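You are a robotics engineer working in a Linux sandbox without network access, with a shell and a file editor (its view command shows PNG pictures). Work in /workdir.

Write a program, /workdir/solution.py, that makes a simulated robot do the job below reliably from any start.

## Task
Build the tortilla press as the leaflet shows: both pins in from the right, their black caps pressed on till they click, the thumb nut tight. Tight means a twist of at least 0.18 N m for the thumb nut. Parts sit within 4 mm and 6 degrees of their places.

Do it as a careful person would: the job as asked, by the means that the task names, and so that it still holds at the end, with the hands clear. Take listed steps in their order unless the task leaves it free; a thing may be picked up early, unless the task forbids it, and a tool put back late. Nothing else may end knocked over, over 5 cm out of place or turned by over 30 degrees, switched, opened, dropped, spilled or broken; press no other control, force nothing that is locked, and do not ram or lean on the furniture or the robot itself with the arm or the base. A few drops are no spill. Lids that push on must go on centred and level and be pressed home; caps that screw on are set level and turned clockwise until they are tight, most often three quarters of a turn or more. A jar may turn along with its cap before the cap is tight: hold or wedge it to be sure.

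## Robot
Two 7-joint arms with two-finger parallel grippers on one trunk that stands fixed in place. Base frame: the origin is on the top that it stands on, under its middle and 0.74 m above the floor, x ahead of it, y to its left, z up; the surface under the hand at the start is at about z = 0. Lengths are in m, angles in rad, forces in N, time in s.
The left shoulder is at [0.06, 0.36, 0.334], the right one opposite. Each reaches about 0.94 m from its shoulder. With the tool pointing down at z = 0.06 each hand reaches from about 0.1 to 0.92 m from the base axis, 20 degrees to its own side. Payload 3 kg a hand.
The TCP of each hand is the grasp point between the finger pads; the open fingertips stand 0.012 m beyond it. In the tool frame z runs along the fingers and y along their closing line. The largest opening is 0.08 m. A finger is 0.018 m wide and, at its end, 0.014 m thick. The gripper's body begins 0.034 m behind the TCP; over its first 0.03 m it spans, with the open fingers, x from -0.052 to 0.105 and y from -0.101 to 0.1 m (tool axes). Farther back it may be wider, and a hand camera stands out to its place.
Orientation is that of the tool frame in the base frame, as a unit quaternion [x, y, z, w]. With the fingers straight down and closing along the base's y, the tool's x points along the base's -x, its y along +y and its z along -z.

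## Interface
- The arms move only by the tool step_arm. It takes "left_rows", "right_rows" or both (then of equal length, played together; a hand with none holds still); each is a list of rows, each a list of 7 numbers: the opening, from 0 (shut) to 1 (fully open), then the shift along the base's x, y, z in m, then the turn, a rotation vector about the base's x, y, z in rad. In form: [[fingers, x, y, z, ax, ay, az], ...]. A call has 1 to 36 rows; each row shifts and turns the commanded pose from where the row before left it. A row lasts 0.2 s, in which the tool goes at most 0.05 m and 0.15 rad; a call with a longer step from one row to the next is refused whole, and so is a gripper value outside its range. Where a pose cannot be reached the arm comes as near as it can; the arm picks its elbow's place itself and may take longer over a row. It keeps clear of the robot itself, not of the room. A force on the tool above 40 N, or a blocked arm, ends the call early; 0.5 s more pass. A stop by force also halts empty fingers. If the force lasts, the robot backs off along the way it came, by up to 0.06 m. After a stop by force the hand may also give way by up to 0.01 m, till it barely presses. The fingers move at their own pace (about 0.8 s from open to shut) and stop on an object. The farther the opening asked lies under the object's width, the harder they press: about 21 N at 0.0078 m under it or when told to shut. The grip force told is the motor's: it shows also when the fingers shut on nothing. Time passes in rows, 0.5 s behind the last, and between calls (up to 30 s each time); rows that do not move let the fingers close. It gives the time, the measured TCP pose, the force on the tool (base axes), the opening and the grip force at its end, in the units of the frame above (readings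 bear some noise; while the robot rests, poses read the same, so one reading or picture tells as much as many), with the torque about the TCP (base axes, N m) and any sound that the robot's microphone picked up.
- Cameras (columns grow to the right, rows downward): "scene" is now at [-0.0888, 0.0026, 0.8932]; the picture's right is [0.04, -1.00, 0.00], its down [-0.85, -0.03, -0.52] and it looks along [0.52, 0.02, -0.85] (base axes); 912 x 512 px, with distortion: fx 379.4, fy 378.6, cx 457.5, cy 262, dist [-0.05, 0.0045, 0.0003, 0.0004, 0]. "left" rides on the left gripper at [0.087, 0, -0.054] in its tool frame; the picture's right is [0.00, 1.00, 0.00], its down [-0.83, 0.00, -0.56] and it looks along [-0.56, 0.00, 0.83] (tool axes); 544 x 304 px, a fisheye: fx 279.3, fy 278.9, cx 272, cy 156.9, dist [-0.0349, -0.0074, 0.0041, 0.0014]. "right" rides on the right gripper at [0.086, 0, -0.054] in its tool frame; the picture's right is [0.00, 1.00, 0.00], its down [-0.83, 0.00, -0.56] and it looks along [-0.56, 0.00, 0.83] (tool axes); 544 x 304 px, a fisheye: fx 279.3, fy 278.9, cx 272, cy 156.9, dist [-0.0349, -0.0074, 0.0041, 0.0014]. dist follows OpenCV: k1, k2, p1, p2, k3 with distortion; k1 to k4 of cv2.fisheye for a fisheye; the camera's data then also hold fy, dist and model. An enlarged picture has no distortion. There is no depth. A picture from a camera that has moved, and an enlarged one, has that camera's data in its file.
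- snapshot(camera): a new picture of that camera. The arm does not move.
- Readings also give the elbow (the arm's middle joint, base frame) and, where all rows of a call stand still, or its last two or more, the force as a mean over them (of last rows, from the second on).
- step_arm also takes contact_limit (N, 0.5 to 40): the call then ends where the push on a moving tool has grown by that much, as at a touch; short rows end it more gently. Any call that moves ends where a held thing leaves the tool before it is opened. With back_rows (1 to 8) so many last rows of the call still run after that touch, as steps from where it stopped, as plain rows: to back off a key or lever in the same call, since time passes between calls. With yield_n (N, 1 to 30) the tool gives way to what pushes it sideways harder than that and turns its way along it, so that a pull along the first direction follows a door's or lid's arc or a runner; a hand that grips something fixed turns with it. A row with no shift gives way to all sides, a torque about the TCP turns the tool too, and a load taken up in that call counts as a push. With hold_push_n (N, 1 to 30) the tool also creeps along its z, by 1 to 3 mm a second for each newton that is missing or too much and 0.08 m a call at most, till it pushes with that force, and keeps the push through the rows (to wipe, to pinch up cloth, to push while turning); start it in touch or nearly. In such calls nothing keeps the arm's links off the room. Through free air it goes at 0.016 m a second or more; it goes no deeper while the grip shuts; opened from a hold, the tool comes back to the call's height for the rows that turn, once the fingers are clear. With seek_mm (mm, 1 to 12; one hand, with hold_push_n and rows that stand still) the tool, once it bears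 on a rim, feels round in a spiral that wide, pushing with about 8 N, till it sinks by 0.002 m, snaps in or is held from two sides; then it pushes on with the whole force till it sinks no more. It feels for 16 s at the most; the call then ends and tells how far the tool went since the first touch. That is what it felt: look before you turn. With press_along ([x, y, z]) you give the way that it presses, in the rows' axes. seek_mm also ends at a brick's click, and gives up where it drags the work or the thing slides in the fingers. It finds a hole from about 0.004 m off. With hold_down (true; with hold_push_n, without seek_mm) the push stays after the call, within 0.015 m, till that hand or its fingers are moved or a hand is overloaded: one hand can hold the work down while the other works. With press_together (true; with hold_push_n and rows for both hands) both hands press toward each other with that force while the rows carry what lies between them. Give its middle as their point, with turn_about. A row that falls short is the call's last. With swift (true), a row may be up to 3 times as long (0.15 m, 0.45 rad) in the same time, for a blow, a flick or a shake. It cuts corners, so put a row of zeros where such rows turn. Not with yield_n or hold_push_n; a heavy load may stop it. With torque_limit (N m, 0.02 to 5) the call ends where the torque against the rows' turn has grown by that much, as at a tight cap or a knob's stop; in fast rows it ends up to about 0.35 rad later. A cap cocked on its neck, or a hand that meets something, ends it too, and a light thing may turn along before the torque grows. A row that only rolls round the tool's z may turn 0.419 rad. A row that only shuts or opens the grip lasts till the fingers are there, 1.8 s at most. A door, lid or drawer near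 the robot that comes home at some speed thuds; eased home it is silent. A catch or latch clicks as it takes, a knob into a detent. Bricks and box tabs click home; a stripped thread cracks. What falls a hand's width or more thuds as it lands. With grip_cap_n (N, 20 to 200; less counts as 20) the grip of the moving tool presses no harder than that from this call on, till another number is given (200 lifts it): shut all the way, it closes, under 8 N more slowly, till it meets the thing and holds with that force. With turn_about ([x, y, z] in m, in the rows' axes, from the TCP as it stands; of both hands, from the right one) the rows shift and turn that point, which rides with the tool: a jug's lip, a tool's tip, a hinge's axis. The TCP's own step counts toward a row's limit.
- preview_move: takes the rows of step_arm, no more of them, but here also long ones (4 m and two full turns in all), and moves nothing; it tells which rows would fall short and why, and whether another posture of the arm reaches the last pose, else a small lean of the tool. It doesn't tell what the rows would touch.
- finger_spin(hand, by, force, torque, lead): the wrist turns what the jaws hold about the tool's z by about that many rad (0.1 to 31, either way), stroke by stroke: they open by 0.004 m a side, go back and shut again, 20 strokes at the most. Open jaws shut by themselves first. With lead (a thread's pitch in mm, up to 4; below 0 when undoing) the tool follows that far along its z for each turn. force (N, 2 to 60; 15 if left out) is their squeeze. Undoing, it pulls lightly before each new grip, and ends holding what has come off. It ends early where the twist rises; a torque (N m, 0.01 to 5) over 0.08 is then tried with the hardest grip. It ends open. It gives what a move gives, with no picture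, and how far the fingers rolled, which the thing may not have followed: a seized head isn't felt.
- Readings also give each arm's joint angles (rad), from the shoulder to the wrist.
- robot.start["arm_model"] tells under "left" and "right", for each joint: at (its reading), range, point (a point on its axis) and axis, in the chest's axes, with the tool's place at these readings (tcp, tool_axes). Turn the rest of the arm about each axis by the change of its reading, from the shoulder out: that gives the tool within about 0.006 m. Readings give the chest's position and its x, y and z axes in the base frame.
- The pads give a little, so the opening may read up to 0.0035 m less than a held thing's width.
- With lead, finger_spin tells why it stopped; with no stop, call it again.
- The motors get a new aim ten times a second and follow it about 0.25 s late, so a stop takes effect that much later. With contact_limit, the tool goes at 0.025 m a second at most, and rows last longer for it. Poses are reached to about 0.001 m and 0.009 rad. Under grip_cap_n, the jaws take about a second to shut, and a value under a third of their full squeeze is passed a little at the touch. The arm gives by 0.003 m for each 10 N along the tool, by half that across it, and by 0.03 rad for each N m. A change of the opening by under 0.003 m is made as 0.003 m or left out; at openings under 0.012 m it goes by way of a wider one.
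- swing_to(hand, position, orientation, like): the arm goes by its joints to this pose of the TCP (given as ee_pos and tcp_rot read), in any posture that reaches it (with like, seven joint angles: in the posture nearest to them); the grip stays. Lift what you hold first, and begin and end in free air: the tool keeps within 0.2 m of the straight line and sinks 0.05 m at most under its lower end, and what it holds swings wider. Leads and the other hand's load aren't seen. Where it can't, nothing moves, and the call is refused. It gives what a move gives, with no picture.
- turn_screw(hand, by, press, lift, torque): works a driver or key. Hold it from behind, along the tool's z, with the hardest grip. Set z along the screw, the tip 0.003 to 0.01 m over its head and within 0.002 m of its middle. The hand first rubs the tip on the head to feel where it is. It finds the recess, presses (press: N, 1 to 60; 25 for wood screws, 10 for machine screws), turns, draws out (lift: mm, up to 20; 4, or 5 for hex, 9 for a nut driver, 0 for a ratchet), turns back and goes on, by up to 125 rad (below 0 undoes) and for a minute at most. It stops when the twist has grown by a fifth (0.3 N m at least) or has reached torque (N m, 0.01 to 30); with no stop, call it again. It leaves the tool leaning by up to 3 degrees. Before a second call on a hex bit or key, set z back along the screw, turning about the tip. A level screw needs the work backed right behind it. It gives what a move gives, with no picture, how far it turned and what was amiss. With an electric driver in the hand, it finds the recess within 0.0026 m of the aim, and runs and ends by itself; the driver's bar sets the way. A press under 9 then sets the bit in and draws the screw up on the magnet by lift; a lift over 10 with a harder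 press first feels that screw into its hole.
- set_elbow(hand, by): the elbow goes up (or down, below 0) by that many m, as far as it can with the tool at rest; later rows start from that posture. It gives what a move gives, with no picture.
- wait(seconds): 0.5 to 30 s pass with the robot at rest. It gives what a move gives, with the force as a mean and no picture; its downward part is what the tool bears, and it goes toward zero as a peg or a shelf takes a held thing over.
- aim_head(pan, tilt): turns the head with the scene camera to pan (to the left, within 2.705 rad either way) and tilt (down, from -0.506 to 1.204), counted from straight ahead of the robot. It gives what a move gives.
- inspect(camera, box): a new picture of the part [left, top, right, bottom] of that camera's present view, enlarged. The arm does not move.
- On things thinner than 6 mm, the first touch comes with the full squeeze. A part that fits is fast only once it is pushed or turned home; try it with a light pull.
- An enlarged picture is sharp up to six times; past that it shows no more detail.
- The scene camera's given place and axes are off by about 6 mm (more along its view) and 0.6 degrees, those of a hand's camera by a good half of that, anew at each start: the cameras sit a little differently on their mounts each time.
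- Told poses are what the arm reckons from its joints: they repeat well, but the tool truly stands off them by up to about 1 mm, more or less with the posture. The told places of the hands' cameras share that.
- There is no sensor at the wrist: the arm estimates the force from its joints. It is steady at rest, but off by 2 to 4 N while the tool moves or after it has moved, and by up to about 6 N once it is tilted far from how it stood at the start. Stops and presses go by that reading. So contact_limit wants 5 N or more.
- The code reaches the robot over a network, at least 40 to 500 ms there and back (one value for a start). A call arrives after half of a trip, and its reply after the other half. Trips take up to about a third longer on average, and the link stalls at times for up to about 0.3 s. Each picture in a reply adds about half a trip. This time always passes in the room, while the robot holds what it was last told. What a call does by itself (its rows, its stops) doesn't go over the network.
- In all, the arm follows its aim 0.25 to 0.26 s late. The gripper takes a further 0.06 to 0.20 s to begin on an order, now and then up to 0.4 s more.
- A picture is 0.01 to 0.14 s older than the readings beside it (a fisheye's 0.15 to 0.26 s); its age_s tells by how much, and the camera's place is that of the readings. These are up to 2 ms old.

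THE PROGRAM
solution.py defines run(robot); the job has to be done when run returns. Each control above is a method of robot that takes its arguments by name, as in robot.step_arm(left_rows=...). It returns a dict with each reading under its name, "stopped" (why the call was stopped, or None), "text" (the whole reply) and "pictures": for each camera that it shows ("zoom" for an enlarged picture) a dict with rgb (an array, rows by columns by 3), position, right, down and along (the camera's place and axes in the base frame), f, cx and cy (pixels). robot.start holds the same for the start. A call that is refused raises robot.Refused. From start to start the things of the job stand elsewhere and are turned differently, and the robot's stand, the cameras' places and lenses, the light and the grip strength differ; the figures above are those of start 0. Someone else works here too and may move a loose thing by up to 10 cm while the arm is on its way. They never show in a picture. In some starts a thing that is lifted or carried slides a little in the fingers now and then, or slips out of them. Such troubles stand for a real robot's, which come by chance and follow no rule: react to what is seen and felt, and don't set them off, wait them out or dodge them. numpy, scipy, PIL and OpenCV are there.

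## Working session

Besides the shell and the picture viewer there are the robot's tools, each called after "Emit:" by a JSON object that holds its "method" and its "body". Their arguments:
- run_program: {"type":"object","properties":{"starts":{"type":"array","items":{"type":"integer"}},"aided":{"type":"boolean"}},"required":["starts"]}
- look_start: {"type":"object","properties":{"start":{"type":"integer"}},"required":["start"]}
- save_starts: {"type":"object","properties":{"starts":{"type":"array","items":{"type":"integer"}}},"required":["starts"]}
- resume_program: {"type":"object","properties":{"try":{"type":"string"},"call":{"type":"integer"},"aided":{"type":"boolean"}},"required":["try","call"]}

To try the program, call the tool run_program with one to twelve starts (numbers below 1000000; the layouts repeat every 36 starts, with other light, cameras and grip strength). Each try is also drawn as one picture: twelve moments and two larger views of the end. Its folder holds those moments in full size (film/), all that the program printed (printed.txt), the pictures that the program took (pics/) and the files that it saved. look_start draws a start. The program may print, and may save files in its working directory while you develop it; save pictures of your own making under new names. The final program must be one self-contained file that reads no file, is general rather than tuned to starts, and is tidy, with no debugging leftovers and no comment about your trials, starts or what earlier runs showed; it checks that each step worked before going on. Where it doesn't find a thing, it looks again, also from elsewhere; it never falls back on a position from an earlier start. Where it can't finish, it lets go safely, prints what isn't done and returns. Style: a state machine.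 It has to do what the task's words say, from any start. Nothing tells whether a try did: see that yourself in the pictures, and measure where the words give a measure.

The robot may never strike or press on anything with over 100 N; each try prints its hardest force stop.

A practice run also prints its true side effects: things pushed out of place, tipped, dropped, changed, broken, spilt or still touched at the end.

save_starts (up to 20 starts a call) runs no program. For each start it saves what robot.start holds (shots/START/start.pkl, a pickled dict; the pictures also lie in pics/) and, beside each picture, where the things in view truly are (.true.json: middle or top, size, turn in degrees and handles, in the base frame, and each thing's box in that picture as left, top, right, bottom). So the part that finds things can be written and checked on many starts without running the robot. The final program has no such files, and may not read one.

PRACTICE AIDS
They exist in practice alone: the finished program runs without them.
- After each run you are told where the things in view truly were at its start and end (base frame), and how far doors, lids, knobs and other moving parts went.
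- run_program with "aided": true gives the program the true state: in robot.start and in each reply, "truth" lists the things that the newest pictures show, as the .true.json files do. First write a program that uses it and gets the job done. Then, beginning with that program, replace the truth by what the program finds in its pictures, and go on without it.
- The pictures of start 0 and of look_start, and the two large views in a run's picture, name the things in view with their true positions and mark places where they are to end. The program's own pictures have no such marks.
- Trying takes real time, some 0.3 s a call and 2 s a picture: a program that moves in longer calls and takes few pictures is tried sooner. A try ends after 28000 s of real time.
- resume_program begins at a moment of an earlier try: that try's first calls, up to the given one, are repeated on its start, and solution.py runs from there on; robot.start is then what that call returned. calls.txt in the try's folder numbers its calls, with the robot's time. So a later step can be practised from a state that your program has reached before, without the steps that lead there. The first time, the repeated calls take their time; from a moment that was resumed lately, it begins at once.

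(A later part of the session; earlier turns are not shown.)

```bash
cd /workdir && cat src/40_find.py
```

```text
# ---------------------------------------------------------------- finding things

TONE_SPREAD = np.array([0.085, 0.085, 0.45], np.float32)
DIRECTIONS, GUESSES = 8, 25
SURE, DOUBTFUL = 0.68, 0.5
LOCKED = 1e-5
TABLE = (0.12, -0.5), (0.82, 0.54)


def tones(colours):
    """Redness, blueness and brightness of colours, on log scales."""
    logs = np.log(colours)
    return np.stack([logs[..., 0] - logs[..., 1], logs[..., 2] - logs[..., 1], logs.mean(-1)], -1)


def likeness(measured, tone):
    if tone is None:
        return np.ones(measured.shape[:-1])
    misfit = (measured - np.array(tone, np.float32)) / TONE_SPREAD
    return np.exp(-0.5 * np.einsum('...i,...i', misfit, misfit))


def tones_at(view, points):
    return tones(view.colours(view.project(points)[:, None], 2)[:, 0])


def in_sight(view, points, screen):
    """Which of the points the view shows."""
    seen = view.contains(view.project(points))
    seen[seen] = ~Solids.join([screen, view.screen]).hide(points[seen], view.eye)
    return seen


def edges_found(thing, view, screen, tolerance=0.6 * MM):
    """How many of the thing's edge points the view bears out, and how many it should show."""
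    traced = trace(view, thing, Solids.join([screen, view.screen]))
    if len(traced.points) < 8:
        return 0, 0
    points = apply(thing.pose, traced.points)
    span = max(tolerance * view.scale(points.mean(0)), 1.2)
    offsets, strengths = find_edges(view, view.project(points), traced.normals, 2 * span)
    weights = np.where(traced.outer, 1, 0.5)
    return strengths * np.exp(-0.5 * (offsets / span) ** 2) @ weights, weights.sum()


def support(thing, views, screen, tolerance=0.6 * MM):
    """How well the views bear out a thing's pose: the share of its edges that are there, the share of its
    body that has its colour, and how many whole views of it that is worth."""
    edges, colours, worth = [], [], 0.0
    core = apply(thing.pose, thing.shape.core)
    for view in views:
        seen = in_sight(view, core, screen)
        found, expected = edges_found(thing, view, screen, tolerance)
        if seen.any() and expected:
            edges.append(seen.mean() * found / expected)
            colours.append(seen.mean() * likeness(tones_at(view, core[seen]) - view.white, thing.kind.tone).mean())
            worth += seen.mean()
    return sum(edges) / max(worth, 1e-6), sum(colours) / max(worth, 1e-6), worth


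class Chart:
    """The views from one standpoint, laid flat on the table like a map."""

    PITCH = 1.25 * MM

    def __init__(self, views, low, high):
        self.eye, self.white, self.screen = views[0].eye, views[0].white, views[0].screen
        self.low, self.size = low, np.ceil((high - low) / self.PITCH).astype(int)
        image = np.full((*self.size[::-1], 3), 60, np.float32)
        shown = np.zeros(self.size[::-1], np.uint8)
        for view in sorted(views, key=lambda v: v.f):
            lens = np.array([[view.f, 0, view.centre[0]], [0, view.f, view.centre[1]], [0, 0, 1]])
            ground = np.array([self.PITCH * X, self.PITCH * Y, np.r_[low, 0] - view.eye]).T
            warp = partial(cv2.warpPerspective, M=lens @ view.pose[:3, :3].T @ ground, dsize=tuple(self.size),
                           flags=cv2.INTER_LINEAR | cv2.WARP_INVERSE_MAP, borderMode=cv2.BORDER_TRANSPARENT)
            warp(cv2.GaussianBlur(view.rgb.astype(np.float32), (5, 5), 1) + BLACK_LEVEL, dst=image)
            warp(np.ones(view.size[::-1], np.uint8), dst=shown)
        self.shown = cv2.erode(shown, np.ones((5, 5)), borderValue=0) > 0
        self.tones = (tones(cv2.blur(image, (3, 3))) - self.white).astype(np.float32)
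        mixed = cv2.transform(np.log(image), TONES.T)
        across, down = (cv2.Sobel(mixed, -1, *order, scale=0.25) for order in ((1, 0), (0, 1)))
        total = np.ones((1, 3), np.float32)
        xx, xy, yy = (cv2.transform(a * b, total) for a, b in ((across, across), (across, down), (down, down)))
        strength = (xx + yy) / (xx + yy + (2 * EDGE_CONTRAST) ** 2) * self.shown * 255
        direction = np.round(np.arctan2(2 * xy, xx - yy) / (2 * np.pi) * DIRECTIONS).astype(np.int8) % DIRECTIONS
        sharp = [(strength * (direction == k)).astype(np.uint8) for k in range(DIRECTIONS)]
        self.edges = [np.maximum(sharp[k], np.maximum(sharp[k - 1], sharp[(k + 1) % DIRECTIONS]) // 4 * 3)
                      for k in range(DIRECTIONS)]

    def cells(self, points):
        """Where points appear on the chart."""
        flat = self.eye[:2] + (points[..., :2] - self.eye[:2]) * self.eye[2] / (self.eye[2] - points[..., 2:])
        return (flat - self.low) / self.PITCH

    def indices(self, points):
        cells = np.clip(np.round(self.cells(points)), 0, self.size - 1).astype(np.int32)
        return cells[..., 0] + cells[..., 1] * self.size[0]

    def unexplained(self, things):
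        """The part of the chart that is shown and isn't taken up by these things."""
        mask = self.shown.astype(np.uint8)
        for thing in things:
            for hull in thing.shape.hulls:
                cells = np.round(self.cells(apply(thing.pose, hull))).astype(np.int32)
                cv2.fillConvexPoly(mask, cv2.convexHull(cells), 0)
        return mask

    def prepare(self, kind, step):
        """Lay out what the search for that kind looks up: edges by direction, then its colour."""
        spread = np.ones((max(int(step / self.PITCH) | 1, 3),) * 2, np.uint8)
        colour = (255 * likeness(self.tones, kind.tone) * self.shown).astype(np.uint8)
        self.maps = np.stack([cv2.dilate(e, spread) for e in self.edges] + [colour])

    def hints(self, kind, places, things):
        """How much each place looks like such a thing, by its colour and by edges near it."""
        width = 2 * int(1.3 * kind.shape.solids.halves[0].min() / self.PITCH) + 5
        free = self.unexplained([thing for thing in things if thing.kind.holds])
        busy = cv2.dilate(np.max(self.edges, 0) * free, np.ones((width, width), np.uint8))
        indices = self.indices(places)
        return np.minimum(self.maps[-1].take(indices) * 2.0, busy.take(indices)) * free.take(indices) / 255

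    def scores(self, kind, places, rotations, thorough):
        """How well such a thing would match in each turn (rows) at each place (columns)."""
        middle, indices = places.mean(0), self.indices(places)[:, None]
        scores = []
        for rotation in rotations:
            pose = frame(middle, rotation)
            if not (thorough and scores):
                eye = apply(inverse(pose), self.eye)
                local, tangents, _ = kind.shape.outline(eye)
                keep = np.arange(0, len(local), max(1, len(local) // (140 if thorough else 36)))
                if thorough:
                    lifted = local[keep] + 0.4 * MM * unit(eye - local[keep])
                    keep = keep[~kind.shape.solids.grown(-0.15 * MM).hide(lifted, eye)]
                local = np.concatenate([local[keep], local[keep] + MM * tangents[keep], kind.shape.core[::2], [0 * Z]])
            cells = self.cells(apply(pose, local))
            edge, ahead, core = np.split(cells[:-1] - cells[-1], [len(keep), 2 * len(keep)])
            layers = np.round((np.arctan2(*(ahead - edge).T[::-1]) / np.pi + 0.5) * DIRECTIONS) % DIRECTIONS
            layers = np.r_[layers, np.full(len(core), DIRECTIONS)]
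            columns, rows = np.round(np.concatenate([edge, core])).T
            offsets = (columns + (rows + layers * self.size[1]) * self.size[0]).astype(np.int32)
            weights = np.repeat(np.float32([0.7 / len(edge), 0.3 / len(core)]) / 255, [len(edge), len(core)])
            scores.append(self.maps.take(indices + offsets, mode='clip') @ weights)
        return np.array(scores)


class Search:
    """Looks for things in a set of views, within a part of the table."""

    def __init__(self, world, views, low=TABLE[0], high=TABLE[1], doubt=LOCKED):
        self.world, self.views, self.low, self.high, self.doubt = world, views, np.array(low), np.array(high), doubt

    @cached_property
    def charts(self):
        standpoints = {}
        for view in self.views:
            standpoints.setdefault(id(view.stance), []).append(view)
        return [Chart(group, self.low - 0.17, self.high + 0.17) for group in standpoints.values()]

    def places(self, kind, up):
        """Where the middle of such a thing could be, resting on the table or on what is known."""
        xs, ys = (np.arange(a, b, kind.step) for a, b in zip(self.low, self.high))
        grid = np.stack([*np.meshgrid(xs, ys), np.zeros((len(ys), len(xs)))], -1)
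        heights = np.zeros(grid.shape[:2], int)
        for thing in self.world.things:
            if kind.holds:
                for pose, half in zip(thing.solids.poses, thing.solids.halves):
                    inside = (np.abs((grid - pose[:3, 3]) @ pose[:3, :2]) < half[:2]).all(-1)
                    if pose[2, 2] > 0.99:
                        heights[inside] = np.maximum(heights[inside], round((pose[2, 3] + half[2]) / (2 * MM)))
        width = 2 * int(0.7 * kind.radius / kind.step) + 1
        places = []
        if self.doubt > MM:
            return np.concatenate([grid.reshape(-1, 3) + Z * self.doubt * k for k in (-1.5, 0, 1.5)])
        for level in np.unique(heights[heights < 30]):
            near = cv2.dilate((heights == level).astype(np.uint8), np.ones((width, width), np.uint8)) > 0
            places.append(grid[near & (heights <= level)] + kind.resting(up, Z * 2 * MM * level, 0)[:3, 3])
        return np.concatenate(places)

    def guesses(self, kind):
        """Rough poses for such a thing, the likeliest first."""
        for chart in self.charts:
            chart.prepare(kind, kind.step)
        rough = sorted((guess for up in kind.rests for guess in self.scan(kind, up)), key=lambda guess: -guess[0])
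        for chart in self.charts:
            chart.prepare(kind, kind.step / 3)
        fine = sorted((self.sharpen(kind, pose) for _, pose in rough[:GUESSES]), key=lambda guess: -guess[0])
        distinct = []
        for _, pose in fine:
            if all(np.abs(step_between(pose, other) / np.repeat([kind.step, 0.3], 3)).max() > 1 for other in distinct):
                distinct.append(pose)
        return distinct

    def seen_from(self, kind, places):
        """For each chart (rows), whether it shows each place."""
        seen = np.array([chart.shown.take(chart.indices(places)) for chart in self.charts])
        if kind.holds:
            screen = self.world.solids()
            seen &= [~Solids.join([screen, chart.screen]).hide(places, chart.eye) for chart in self.charts]
        return seen

    def scores(self, kind, places, rotations, seen, thorough=False):
        scores = np.zeros((len(rotations), len(places)), np.float32)
        for chart, shown in zip(self.charts, seen):
            if shown.any():
                scores[:, shown] += chart.scores(kind, places[shown], rotations, thorough)
        return scores / (seen.sum(0) + 0.3)

    def scan(self, kind, up):
        """The best poses, with their scores, among all places and all turns about the upright."""
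        flat = kind.corners - np.outer(kind.corners @ up, up)
        count = int(np.ceil(2 * np.pi * np.linalg.norm(flat, axis=1).max() / (1.5 * kind.step)))
        yaws = np.arange(1 if kind.turned and up[2] else count) * 2 * np.pi / count
        if any(abs(up @ twin[:3, :3] @ up - 1) < 1e-6 for twin in kind.twins[1:]):
            yaws = yaws[yaws < np.pi]
        rotations = [kind.resting(up, 0 * Z, yaw)[:3, :3] for yaw in yaws]
        places = self.places(kind, up)
        hints = np.array([chart.hints(kind, places, self.world.things) if kind.holds else np.ones(len(places))
                          for chart in self.charts])
        places, hints = places[hints.max(0) > 0.5], hints[:, hints.max(0) > 0.5]
        tile = np.clip(0.8 * kind.step / np.ptp(kind.corners @ up), 0.05, 0.3) if kind.holds else 0.3
        tiles = np.round(places / (tile, tile, 0.02)) @ (1, 100, 10000)
        for label in np.unique(tiles):
            group = places[tiles == label]
            seen = self.seen_from(kind, group)
            keep = (hints[:, tiles == label] * seen).sum(0) > 0.5 * np.maximum(seen.sum(0), 1)
            scores = self.scores(kind, group[keep], rotations, seen[:, keep])
            for _ in range(3):
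                if scores.max(initial=0) > 0.2:
                    turned, i = np.unravel_index(scores.argmax(), scores.shape)
                    yield scores[turned, i], frame(group[keep][i], rotations[turned])
                    scores[:, np.linalg.norm(group[keep, :2] - group[keep][i, :2], axis=1) < 3 * kind.step] = 0

    def sharpen(self, kind, pose):
        """The best pose close to a rough one, with its score."""
        offsets = np.arange(-4, 5) * kind.step / 3
        lowest = apply(pose, kind.corners)[:, 2].min()
        lifts = [k * 6 * MM for k in (0, -1, -2, 1) if k == 0 or kind.holds and lowest + k * 6 * MM > -MM]
        places = pose[:3, 3] + np.stack(np.meshgrid(offsets, offsets, lifts), -1).reshape(-1, 3)
        yaws = [0] if kind.turned and abs(pose[2, 2]) > 0.9 else offsets[[4, 1, 2, 3, 5, 6, 7]] * 1.3 / kind.radius
        rotations = [turn(Z * yaw) @ pose[:3, :3] for yaw in yaws]
        seen = self.seen_from(kind, pose[None, :3, 3]).repeat(len(places), 1)
        scores = self.scores(kind, places, rotations, seen, True)
        turned, i = np.unravel_index(scores.argmax(), scores.shape)
        return scores[turned, i], frame(places[i], rotations[turned])

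    def settle(self, kind, pose, reach=None, limber=1):
        """Fit such a thing from that pose on; gives it with its score."""
        screen = self.world.solids()
        thing = Thing(kind, pose)
        views = choose_views(self.views, thing, screen)
        matches, reach = [Match(view, thing) for view in views], reach or 0.5 * kind.step + 2 * MM
        thing.believe((0.02, 0.02, self.doubt), (self.doubt, self.doubt, 10 * DEG))
        fit(matches, [thing], screen, reach * np.array([1, 0.7]))
        if kind.holds:
            thing.believe(3 * MM, limber * 12 * DEG * min(1, 25 * MM / kind.radius))
        fit(matches, [thing], screen, reach * np.array([0.6, 0.4, 0.28, 0.2]))
        return self.rated(thing)

    def rated(self, thing):
        screen = self.world.solids()
        edges, colour, worth = support(thing, choose_views(self.views, thing, screen), screen,
                                       max(MM, 0.009 * thing.kind.radius))
        thing.score = edges * min(1, 0.5 + colour) * min(1, 0.6 + 0.25 * worth)
        if thing.kind.holds:
            core = apply(thing.pose, thing.shape.core)
            clash = (screen.distances(core).min(0) < -MM) | (core[:, 2] < -MM)
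            seated = any(np.linalg.norm(seat[:3, 3] - thing.position) < 4 * MM for seat in self.world.seats(thing.kind))
            thing.score = (thing.score + 0.15 * seated) * (clash.mean() <= (0.55 if seated else 0))
        return thing

    def polished(self, thing):
        """The best fit among the thing, its look-alikes and some leaning poses."""
        kind, best = thing.kind, thing
        others = [thing.pose @ alike for alike in kind.lookalikes]
        if kind.holds and thing.score < SURE:
            others += [nudged(thing.pose, np.r_[0, 0, MM, 22 * DEG * axis]) for axis in (X, Y, -X, -Y)]
        for pose in others:
            other = self.settle(kind, pose, limber=2)
            best = other if other.score > best.score else best
        again = self.settle(kind, best.pose, 2 * MM, limber=2)
        return again if again.score > best.score - 0.03 else best

    def candidates(self, kind):
        """Fitted poses for such a thing: in the seats that are made for it, and wherever else it seems to be."""
        seats = self.world.seats(kind)
        found = [self.settle(kind, seat, 2 * MM) for seat in seats]
        if sum(thing.score > SURE for thing in found) < self.wanted.count(kind):
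            for pose in self.guesses(kind):
                found.append(self.settle(kind, pose))
                sure = [thing.position for thing in found if thing.score > SURE]
                apart = sum(all(np.linalg.norm(p - q) > 10 * MM for q in sure[:i]) for i, p in enumerate(sure))
                if len(found) >= len(seats) + (3 if apart >= self.wanted.count(kind) else 8 if kind.holds else 4):
                    break
        return found

    def find(self, kinds):
        """Look for these things and add them to the world; gives the kinds that weren't found."""
        self.wanted, pool = list(kinds), []
        for kind in dict.fromkeys(kinds):
            pool += self.candidates(kind)
            pool = self.accept(pool, SURE)
        self.accept(pool, DOUBTFUL if kinds[0].holds else 0.4)
        return self.wanted

    def accept(self, pool, least):
        """Take the best candidates into the world, as far as they score that much; gives the others."""
        while pool := sorted((c for c in pool if c.kind in self.wanted and c.score > 0.2), key=lambda c: c.score):
            best = pool[-1]
            if best.score < least - 0.2:
                break
            if not best.fitted:
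                pool[-1] = self.polished(best)
                pool[-1].fitted = True
            elif best.score < least:
                break
            else:
                self.world.things.append(best)
                self.wanted.remove(best.kind)
                reach = best.kind.radius + 0.03
                pool = [self.rated(c) if np.linalg.norm(c.position - best.position) < reach + c.kind.radius else c
                        for c in pool[:-1]]
        return pool


def choose_views(views, thing, screen):
    """From each standpoint the view that shows the most of the thing; for a large one, all that show it."""
    core = apply(thing.pose, thing.shape.core)
    best = {}
    for view in views:
        share = view.contains(view.project(core), 6).mean()
        key = id(view.stance) if thing.kind.radius < 0.07 else id(view)
        if share > 0.2 and (share, view.f) > best.get(key, (0, 0))[:2]:
            best[key] = share, view.f, view
    return [view for _, _, view in best.values() if in_sight(view, core, screen).mean() > 0.2]


def sight_base(views, low, high):
    """Where the press base seems to be to a camera whose seat isn't known yet; None if it isn't seen."""
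    search = Search(World(), views, low, high, doubt=8 * MM)
    fits = [search.settle(BASE, shifted(pose, share * (views[0].eye - pose[:3, 3])))
            for pose in search.guesses(BASE)[:4] for share in (-0.01, 0, 0.01)]
    best = max(fits, key=lambda thing: thing.score, default=None)
    return search.polished(best) if best and best.score > DOUBTFUL else None


def calibrate(views, fixtures, reaches, sightings=()):
    """Adjust the cameras' seats and the places of flat fixtures until all views agree.

    `sightings` tell for some views where they showed the first fixture; the fit starts from there."""
    for thing in fixtures:
        thing.pose = thing.kind.resting(Z, thing.position * (1, 1, 0), np.arctan2(*thing.pose[1::-1, 0]))
        thing.believe((0.02, 0.02, 0.1 * MM), (0.02 * DEG, 0.02 * DEG, 2 * DEG))
    for view, seen in sightings:
        change = fixtures[0].pose @ inverse(seen)
        view.stance.pose = frame(view.stance.position + apply(change, view.eye) - view.eye,
                                 change[:3, :3] @ view.stance.pose[:3, :3])
    matches = [Match(view, thing) for thing in fixtures for view in choose_views(views, thing, Solids())]
    free = {id(e): e for view, thing in matches for e in (thing, view.mount, view.stance)}
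    fit(matches, list(free.values()), Solids(), np.array(reaches) * MM)


def take_white(views, base):
    """Note the tone in which each camera shows the top of the press base."""
    points = apply(base.pose, np.mgrid[-80:81:20, -60:61:20, 33:34].reshape(3, -1).T * MM)
    for white in {id(view.white): view.white for view in views}.values():
        samples = [tones_at(view, points[seen]) for view in views if view.white is white
                   for seen in [in_sight(view, points, Solids())] if seen.any()]
        if samples:
            white[:] = np.median(np.concatenate(samples), 0)
```

```bash
cd /workdir && cat src/50_arm.py src/60_motion.py
```

```text
# ---------------------------------------------------------------- the arm's own geometry

def hand_shape():
    shape = Shape(3.2).box((-20, 20), (-101, 101), (-46, -34)).box((-25, 25), (-103, 103), (-68, -46))
    shape.box((-32, 32), (-101, 101), (-108, -68)).box((-53, -30), (-17, 17), (-82, -44))
    shape.box((-37, 37), (-90, -20), (-147, -108)).box((-7, 7), (40, 104), (-127, -108))
    shape.include(Shape(2).box((-13, 13), (-13, 13), (-13, 13)), (93, 0, -65), turn(-34 * DEG * Y))
    shape.include(Shape(3).box((-32, 32), (-5, 5), (-5, 5)), (56, 0, -84), turn(-22 * DEG * Y))
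    return shape.lathe([(46, -175), (46, -108)])


def finger_shape():
    shape = Shape(1.3).box((-9, 9), (0, 15), (3, 12)).box((-9, 9), (0, 18), (-5, 3))
    return shape.box((-10, 10), (4, 22), (-15, -5)).box((-10.5, 10.5), (8, 26), (-34, -15))


HAND, FINGER = hand_shape(), finger_shape()


def finger_poses(width):
    return [frame(Y * width / 2), frame(-Y * width / 2) @ spin(Z, np.pi)]


def hand_solids(width):
    return Solids.join([HAND.solids] + [FINGER.solids.moved(p) for p in finger_poses(width)])


def rotations(axis, angles):
    """Rotation matrices about one axis for many angles."""
    k = np.array([[0, -axis[2], axis[1]], [axis[2], 0, -axis[0]], [-axis[1], axis[0], 0]])
    return np.eye(3) + np.sin(angles)[:, None, None] * k + (1 - np.cos(angles))[:, None, None] * (k @ k)


class Kinematics:
    """Forward and inverse kinematics of one arm for many postures at once, and its links as balls."""

    def __init__(self, model, chest):
        self.at = np.array(model['at'])
        self.low, self.high = np.array(model['range']).T
        self.points = apply(chest, model['point'])
        self.axes = unit(np.array(model['axis'])) @ chest[:3, :3].T
        axes = Rotation.from_matrix(np.array(model['tool_axes']).T).as_matrix()
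        self.tool = chest @ frame(model['tcp'], axes)
        shoulder, upper, elbow, wrist, roll = self.points[[1, 2, 3, 5, 6]]
        bend, flex = self.axes[[3, 5]]
        forearm = self.axes[4] * np.sign(self.axes[4] @ (wrist - elbow))
        down = self.tool[:3, 2]
        knuckle = roll + down * ((wrist - roll) @ down)
        balls = [(1, shoulder + (upper - shoulder) * f, 0.062) for f in (0.35, 0.55, 0.75)]
        balls += [(2, elbow + bend * s, 0.057) for s in (-0.06, 0, 0.06)]
        balls += [(3, wrist - forearm * d, 0.06) for d in (0.33, 0.28, 0.22)]
        balls += [(4, wrist - forearm * d + flex * s, r) for d, s, r in (
            (0.18, 0.045, 0.052), (0.13, 0.075, 0.038), (0.08, 0.085, 0.038), (0, 0.075, 0.057), (0, 0.04, 0.057))]
        balls += [(5, wrist, 0.055), (5, (wrist + knuckle) / 2, 0.055), (5, knuckle + down * 0.005, 0.057),
                  (5, knuckle - down * 0.035, 0.055)]
        self.links, self.centres, self.radii = (np.array(column) for column in zip(*balls))
        foot = Shape(50).lathe([(78, 0), (78, 30), (66, 30), (66, 400)])
        foot.box((-155, 20), (-96, 96), (0, 30)).box((-155, 0), (-70, 70), (0, 130))
        self.column = foot.solids.moved(frame(shoulder * (1, 1, 0)))

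    def chain(self, postures):
        """For each posture, how each link has moved from where the model describes it."""
        postures = np.atleast_2d(postures)
        moves = np.zeros((len(postures), 7, 4, 4))
        moves[..., 3, 3] = 1
        for j in range(7):
            rotation = rotations(self.axes[j], postures[:, j] - self.at[j])
            moves[:, j, :3, :3], moves[:, j, :3, 3] = rotation, self.points[j] - rotation @ self.points[j]
            if j:
                moves[:, j] = moves[:, j - 1] @ moves[:, j]
        return moves

    def poses(self, postures):
        return self.chain(postures)[:, 6] @ self.tool

    def balls(self, postures):
        moves = self.chain(postures)[:, self.links]
        return np.einsum('nbij,bj->nbi', moves[..., :3, :3], self.centres) + moves[..., :3, 3]

    def may_reach(self, goals):
        """Which goals aren't plainly too far away."""
        return np.linalg.norm(goals[:, :3, 3] - 0.207 * goals[:, :3, 2] - self.points[1], axis=1) < 0.8

    def solve(self, goals, seeds, rounds=30, slack=0.08):
        """Postures near the seeds that reach the goals, and which of them do."""
        postures = np.array(np.atleast_2d(seeds), float)
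        goals = np.broadcast_to(goals, (len(postures), 4, 4))
        weights = np.array([1, 1, 1, 0.3, 0.3, 0.3])
        for count in range(rounds + 1):
            moves = self.chain(postures)
            poses = moves[:, 6] @ self.tool
            twist = Rotation.from_matrix(goals[:, :3, :3] @ poses[:, :3, :3].transpose(0, 2, 1)).as_rotvec()
            error = np.c_[goals[:, :3, 3] - poses[:, :3, 3], twist] * weights
            reached = np.linalg.norm(error, axis=1) < 0.3 * MM
            if reached.all() or count == rounds:
                return postures, reached
            axes = np.einsum('njab,jb->nja', moves[..., :3, :3], self.axes)
            points = np.einsum('njab,jb->nja', moves[..., :3, :3], self.points) + moves[..., :3, 3]
            columns = np.concatenate([cross(axes, poses[:, None, :3, 3] - points), axes], 2) * weights
            pinned = (postures <= self.low + slack) | (postures >= self.high - slack)
            for _ in range(2 if pinned.any() else 1):
                gram = columns.transpose(0, 2, 1) @ columns + 2e-4 * np.eye(6)
                change = (columns @ np.linalg.solve(gram, error[..., None]))[..., 0]
                columns = columns * ~(pinned & (change * (postures - (self.low + self.high) / 2) > 0))[..., None]
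            change *= np.minimum(1, 0.5 / np.maximum(np.abs(change).max(1, keepdims=True), 1e-9))
            postures = np.clip(postures + change, self.low + slack, self.high - slack)


# ---------------------------------------------------------------- cameras and arms

FULL_OPENING = 0.08
ROOMY = 30 * MM
SETTLE_ROWS = 4
PALE_WOOD = 0.16, -0.31, 4.72
SEEDS = np.array([(0, 0.2, 0, 2, 0, 1, 0)] * 2 + [(-0.64 * side, 0.2, 0.8 * side, 2, 0, 1, 0) for side in (1, -1)]
                 + [(0, 0.3, 0, 2.8, 2.6 * side, 0.1, 0) for side in (1, -1)])
Load = namedtuple('Load', 'thing grasp')


class Trouble(Exception):
    """A step did not work out as meant."""


class Camera:
    """One of the robot's cameras, with the estimate of how it truly sits."""

    def __init__(self, name, picture, carrier, shift, rotation):
        self.name, self.fisheye = name, picture.get('model') == 'fisheye'
        self.lens = np.array([[picture['f'], 0, picture['cx']], [0, picture['fy'], picture['cy']], [0, 0, 1]])
        self.dist, self.size = np.array(picture['dist']), np.array(picture['rgb'].shape[1::-1])
        self.seat = inverse(carrier) @ told_pose(picture)
        self.mount = Estimate(shift=(shift, shift, 2 * shift), rotation=rotation)
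        self.white = np.array(PALE_WOOD, np.float32)

    def pose(self, carrier):
        return carrier @ self.seat @ self.mount.pose

    def pixels(self, carrier, points):
        local = apply(inverse(self.pose(carrier)), points)
        local[:, 2] = np.maximum(local[:, 2], 0.3 * np.linalg.norm(local, axis=1))
        project = cv2.fisheye.projectPoints if self.fisheye else cv2.projectPoints
        return project(local[:, None], np.zeros(3), np.zeros(3), self.lens, self.dist)[0][:, 0]

    def sees(self, carrier, point, screen):
        pixel = self.pixels(carrier, point[None])[0]
        inside = (np.abs(pixel - self.size / 2) < self.size / 2 - 8).all()
        return inside and not screen.hide(point[None], self.pose(carrier)[:3, 3])[0]

    def box(self, carrier, points):
        """The part of the picture that holds the points, or None if they are out of sight."""
        pixels = self.pixels(carrier, points)
        middle = (pixels.min(0) + pixels.max(0)) / 2
        half = np.maximum(np.ptp(pixels, axis=0) / 2, self.size / 14)
        low, high = np.clip([middle - half, middle + half], 0, self.size)
        return [float(v) for v in (*low, *high)] if min(high - low) > 20 else None


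class Arm:
    """One arm: its readings, its motions and the planning of free paths."""

    def __init__(self, cell, name):
        self.cell, self.name = cell, name
        start = cell.readings
        chest = frame(start['chest position'], Rotation.from_matrix(np.array(start['chest axes']).T).as_matrix())
        self.model = Kinematics(start['arm_model'][name], chest)
        self.side = np.sign(self.model.points[0, 1])
        self.camera = Camera(name, start['pictures'][name], self.pose, 2.5 * MM, 0.35 * DEG)
        self.aim, self.opening, self.load = self.pose, FULL_OPENING, None
        self.berth = frame((0.42, 0.36 * self.side, 0.42), turn(np.pi * Y))
        self.berth_posture = self.postures(self.berth[None], ENVELOPE)[0][0]
        self.parked = self.solids_at(self.berth_posture, self.berth, FULL_OPENING)

    def reading(self, key):
        return np.array(self.cell.readings[f'{self.name}_{key}'])

    @property
    def pose(self):
        return frame(self.reading('ee_pos'), Rotation.from_quat(self.reading('tcp_rot')).as_matrix())

    @property
    def posture(self):
        return self.reading('joint angles')

    @property
    def width(self):
        return float(self.reading('gripper_width'))

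    @property
    def force(self):
        return self.reading('ft_force')

    @property
    def other(self):
        return next(arm for arm in self.cell.arms if arm is not self)

    @property
    def solids(self):
        return self.solids_at(self.posture, self.pose, self.width)

    def solids_at(self, posture, pose, width):
        balls = self.model.balls(posture)[0]
        links = Solids([frame(b) for b in balls], np.repeat(self.model.radii, 3), np.ones(len(balls)))
        return Solids.join([links, self.model.column, hand_solids(width).moved(pose)])

    # -------- moving

    def command(self, control, **arguments):
        """Call one of the robot's controls; tells why it stopped early, if it did."""
        try:
            self.cell.readings = reply = getattr(self.cell.robot, control)(**arguments)
        except self.cell.robot.Refused as refusal:
            raise Trouble(f'{control} was refused: {refusal}') from None
        if self.load:
            self.load.thing.pose = self.pose @ self.load.grasp
        return reply['stopped']

    def move(self, goal, pace=30 * MM, settle=0, **options):
        """Go straight to the goal, by at most `pace` a row; tells why it stopped early, if it did."""
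        step = step_between(self.aim, goal)
        count = int(np.ceil(max(np.linalg.norm(step[:3]) / pace, np.linalg.norm(step[3:]) / 0.12, 1)))
        steps = [step / count] * count + [np.zeros(6)] * settle
        for first in range(0, len(steps), 36):
            rows = [[self.opening / FULL_OPENING, *map(float, s)] for s in steps[first:first + 36]]
            stopped = self.command('step_arm', **{f'{self.name}_rows': rows}, **options)
            if stopped:
                self.aim = self.pose
                return stopped
        creeping = {'hold_push_n', 'yield_n'} & set(options)
        self.aim = self.pose if creeping else goal
        return None

    def go(self, goal, pace=30 * MM, settle=0):
        """Go straight to the goal through what should be free air."""
        stopped = self.move(goal, pace, settle)
        if stopped or distance(self.pose, goal) > 5 * MM:
            self.aim = self.pose
            raise Trouble(f'the {self.name} hand fell short: {stopped}')

    def aim_at(self, goal):
        """Go to the goal and take out what the arm is left short of it."""
        self.go(goal, settle=SETTLE_ROWS)
        for _ in range(2):
            error = step_between(self.pose, goal)
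            if np.linalg.norm(error[:3]) > 0.25 * MM or np.linalg.norm(error[3:]) > 0.2 * DEG:
                self.move(nudged(goal, error), settle=SETTLE_ROWS)
                self.aim = goal

    def grip(self, opening):
        self.opening = float(np.clip(opening, 0, FULL_OPENING))
        return self.move(self.aim)

    def swing(self, posture, pose):
        stopped = self.command('swing_to', hand=self.name, position=pose[:3, 3].tolist(), like=posture.tolist(),
                               orientation=Rotation.from_matrix(pose[:3, :3]).as_quat().tolist())
        self.aim = self.pose if stopped else pose
        if stopped:
            raise Trouble(f'the {self.name} arm was stopped on its way: {stopped}')

    def travel(self, posture, pose):
        """Take the tool to a pose in a given posture, round whatever is in the way."""
        *stops, _ = self.route(posture)
        for stop in stops:
            self.swing(stop, self.model.poses(stop)[0])
        self.swing(posture, pose)

    # -------- planning

    def obstacles(self, *ignored):
        held = [self.load.thing] if self.load else []
        return Solids.join([self.cell.world.solids(*ignored, *held), self.other.solids])

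    def link_gaps(self, postures, solids):
        balls = self.model.balls(postures)
        distances = solids.distances(balls.reshape(-1, 3)).min(0).reshape(balls.shape[:2])
        return (distances - self.model.radii).min(1)

    def hand_gaps(self, poses, solids, width, reach=ROOMY):
        """The room left round the hand's body, and round its fingers."""
        solids = Solids.join([solids, self.model.column])
        fingers = [FINGER.cloud.gaps(poses @ finger, solids, reach) for finger in finger_poses(width)]
        return HAND.cloud.gaps(poses, solids, reach), np.minimum(*fingers)

    def gaps(self, postures, solids):
        """The room left round the whole arm and its load."""
        poses = self.model.poses(postures)
        gaps = [self.link_gaps(postures, solids), *self.hand_gaps(poses, solids, self.width)]
        if self.load:
            gaps.append(self.load.thing.shape.cloud.gaps(poses @ self.load.grasp, solids, ROOMY))
        return np.min(gaps, 0)

    def strain(self, postures, solids):
        """How awkward postures are; infinite where a link comes too near to something."""
        model = self.model
        slack = np.minimum(postures - model.low, model.high - postures)
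        cramped = (np.maximum(0.4 - slack, 0) ** 2).sum(1) * 10
        stretched = np.maximum(0.9 - postures[:, 3], 0) * 3
        gaps = self.link_gaps(postures, solids)
        costs = cramped + stretched + 0.2 * postures[:, 2] ** 2 + np.maximum(1 - gaps / (1.5 * ROOMY), 0) * 2
        return np.where(gaps > 12 * MM, costs + 0.05 * np.abs(postures - self.posture).sum(1), np.inf)

    def postures(self, poses, solids):
        """The least awkward posture for each pose, and its strain."""
        model = self.model
        reach = poses[:, :3, 3] - 0.2 * poses[:, :3, 2] - model.points[0]
        heading = np.arctan2(reach[:, 1], reach[:, 0])
        count = len(SEEDS) - 2 * (np.linalg.norm(reach[:, :2], axis=1).min() > 0.36)
        seeds = np.tile(SEEDS[:count], (len(poses), 1, 1))
        seeds[..., 0] += heading[:, None] * model.axes[0, 2]
        seeds, goals = seeds.reshape(-1, 7), np.repeat(poses, count, 0)
        seeds[:, 6] = (model.low[6] + model.high[6]) / 2
        tools = model.poses(seeds)
        twist = Rotation.from_matrix(tools[:, :3, :3].transpose(0, 2, 1) @ goals[:, :3, :3]).as_quat(canonical=True)
        roll = 2 * np.arctan2(twist[:, 2], twist[:, 3])
        roll[1::count] -= 2 * np.pi * np.sign(roll[1::count])
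        seeds[:, 6] += np.clip(roll, -2.6, 2.6) * np.sign(model.axes[6] @ model.tool[:3, 2])
        postures, reached = model.solve(goals, seeds, 20)
        costs = np.where(reached, self.strain(postures, solids), np.inf).reshape(-1, count)
        return postures.reshape(-1, count, 7)[np.arange(len(poses)), costs.argmin(1)], costs.min(1)

    def route(self, goal):
        """The postures to swing through on the way to the goal posture."""
        solids = self.obstacles()
        ends = np.array([self.posture, goal])
        end_gaps = self.gaps(ends, solids)
        if self.can_swing(*ends, solids, *end_gaps):
            return [goal]
        random = np.random.default_rng(len(self.cell.readings['text']))
        blend = np.repeat([0, 0.3, 0.5, 0.7, 1], 4)[:, None]
        seeds = ends[0] * (1 - blend) + ends[1] * blend
        poses = self.model.poses(seeds)
        poses[:, 2, 3] += np.tile([0.05, 0.11, 0.2, 0.32], 5)
        nodes = np.concatenate([ends, self.model.solve(poses, seeds)[0]])
        blocked = set()
        for spread in (0.15, 0.3, 0.5, 0.7):
            gaps = self.gaps(nodes, solids)
            lengths = 0.7 + np.abs(nodes[:, None] - nodes[None]).max(2)
            usable = (gaps > 10 * MM) | (np.arange(len(nodes)) < 2)
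            lengths[~usable] = lengths[:, ~usable] = np.inf
            for i, j in blocked:
                lengths[i, j] = lengths[j, i] = np.inf
            free = set()
            for _ in range(60):
                before = dijkstra(lengths, indices=1, return_predecessors=True)[1]
                if before[0] < 0:
                    break
                path = [0]
                while path[-1] != 1:
                    path.append(before[path[-1]])
                for i, j in zip(path, path[1:]):
                    if (i, j) not in free and not self.can_swing(nodes[i], nodes[j], solids, gaps[i], gaps[j]):
                        blocked.add((i, j))
                        lengths[i, j] = lengths[j, i] = np.inf
                        break
                    free.add((i, j))
                else:
                    return list(nodes[path[1:]])
            more = nodes[random.integers(len(nodes), size=40)] + random.normal(0, spread, (40, 7))
            nodes = np.concatenate([nodes, np.clip(more, self.model.low + 0.2, self.model.high - 0.2)])
        raise Trouble(f'no free way for the {self.name} arm')

    def can_swing(self, start, end, solids, start_gap, end_gap):
        blend = np.linspace(0, 1, 3 + int(np.abs(end - start).max() / 0.025))[:, None]
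        postures = start + blend * (end - start)
        track = self.model.poses(postures)[:, :3, 3]
        straight = track[0] + blend * (track[-1] - track[0])
        if np.linalg.norm(track - straight, axis=1).max() > 0.15 or track[:, 2].min() < straight[:, 2].min() - 0.03:
            return False
        needed = np.full(len(blend), 18 * MM)
        for posture, gap in ((start, start_gap), (end, end_gap)):
            needed = np.minimum(needed, min(gap, 0.8 * gap) - 1.5 * MM + 0.04 * np.abs(postures - posture).max(1))
        return all((self.gaps(postures[k::4], solids) >= needed[k::4]).all() for k in (2, 0, 1, 3) if k < len(blend))

    # -------- looking

    def stand_to_see(self, point, range_, heading=None, slant=25 * DEG, ignored=()):
        """Put the camera at that range from the point, looking at it along the heading
        (seen from above) and at the slant from upright, as nearly as the room allows."""
        yaws, slants = (g.ravel() for g in np.meshgrid(np.arange(0, 360, 22.5) * DEG, np.array([5, 20, 35, 50]) * DEG))
        sight = turn(-28 * DEG * Y) @ Z
        poses = np.array([frame(point, turn(Z * yaw) @ turn(Y * (np.pi + 28 * DEG - s)))
                          @ frame(-range_ * sight - self.camera.seat[:3, 3]) for yaw, s in zip(yaws, slants)])
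        solids = self.obstacles()
        postures, costs = self.postures(poses, solids)
        costs += 3 * np.abs(slants - slant)
        if heading is not None:
            costs += 4 * (1 - np.cos(yaws - heading))
        screen = self.obstacles(*ignored)
        around = point + 12 * MM * np.array([X, -X, Y, -Y, Z]) + 5 * MM * Z
        costs += [3 * screen.hide(around, self.camera.pose(pose)[:3, 3]).mean() for pose in poses]
        costs[self.gaps(postures, solids) < 20 * MM] = np.inf
        for best in np.argsort(costs)[:4]:
            if np.isfinite(costs[best]):
                try:
                    return self.travel(postures[best], poses[best])
                except Trouble as trouble:
                    print('another viewpoint is tried:', trouble)
        raise Trouble(f'the {self.name} camera cannot get a view')

    def park(self):
        if np.abs(step_between(self.pose, self.berth)).max() > 0.02:
            self.travel(self.berth_posture, self.berth)

    def look(self, points, stance=None):
        return self.cell.look(self.camera, self.pose, points, stance)


class Cell:
    """The robot, its cameras and what it knows of the table."""

    def __init__(self, robot):
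        self.robot, self.readings = robot, robot.start
        self.world = World()
        self.head = Camera('scene', robot.start['pictures']['scene'], np.eye(4), 5 * MM, 0.6 * DEG)
        self.arms = self.left, self.right = Arm(self, 'left'), Arm(self, 'right')
        self.head_stance = Estimate(shift=LOCKED, rotation=LOCKED)

    def arms_for(self, point):
        """Both arms, the one on the point's side first."""
        return sorted(self.arms, key=lambda arm: -arm.side * point[1])

    def look(self, camera, carrier, points, stance=None):
        """An enlarged picture that holds the points, or None if they are out of sight."""
        box = camera.box(carrier, points)
        if box is None:
            return None
        picture = self.robot.inspect(camera=camera.name, box=box)['pictures']['zoom']
        view = View(picture, camera, stance or Estimate(), Solids())
        robot = Solids.join([arm.solids for arm in self.arms])
        view.screen = robot.pick(robot.distances(view.eye[None])[:, 0] > 12 * MM)
        return view
```

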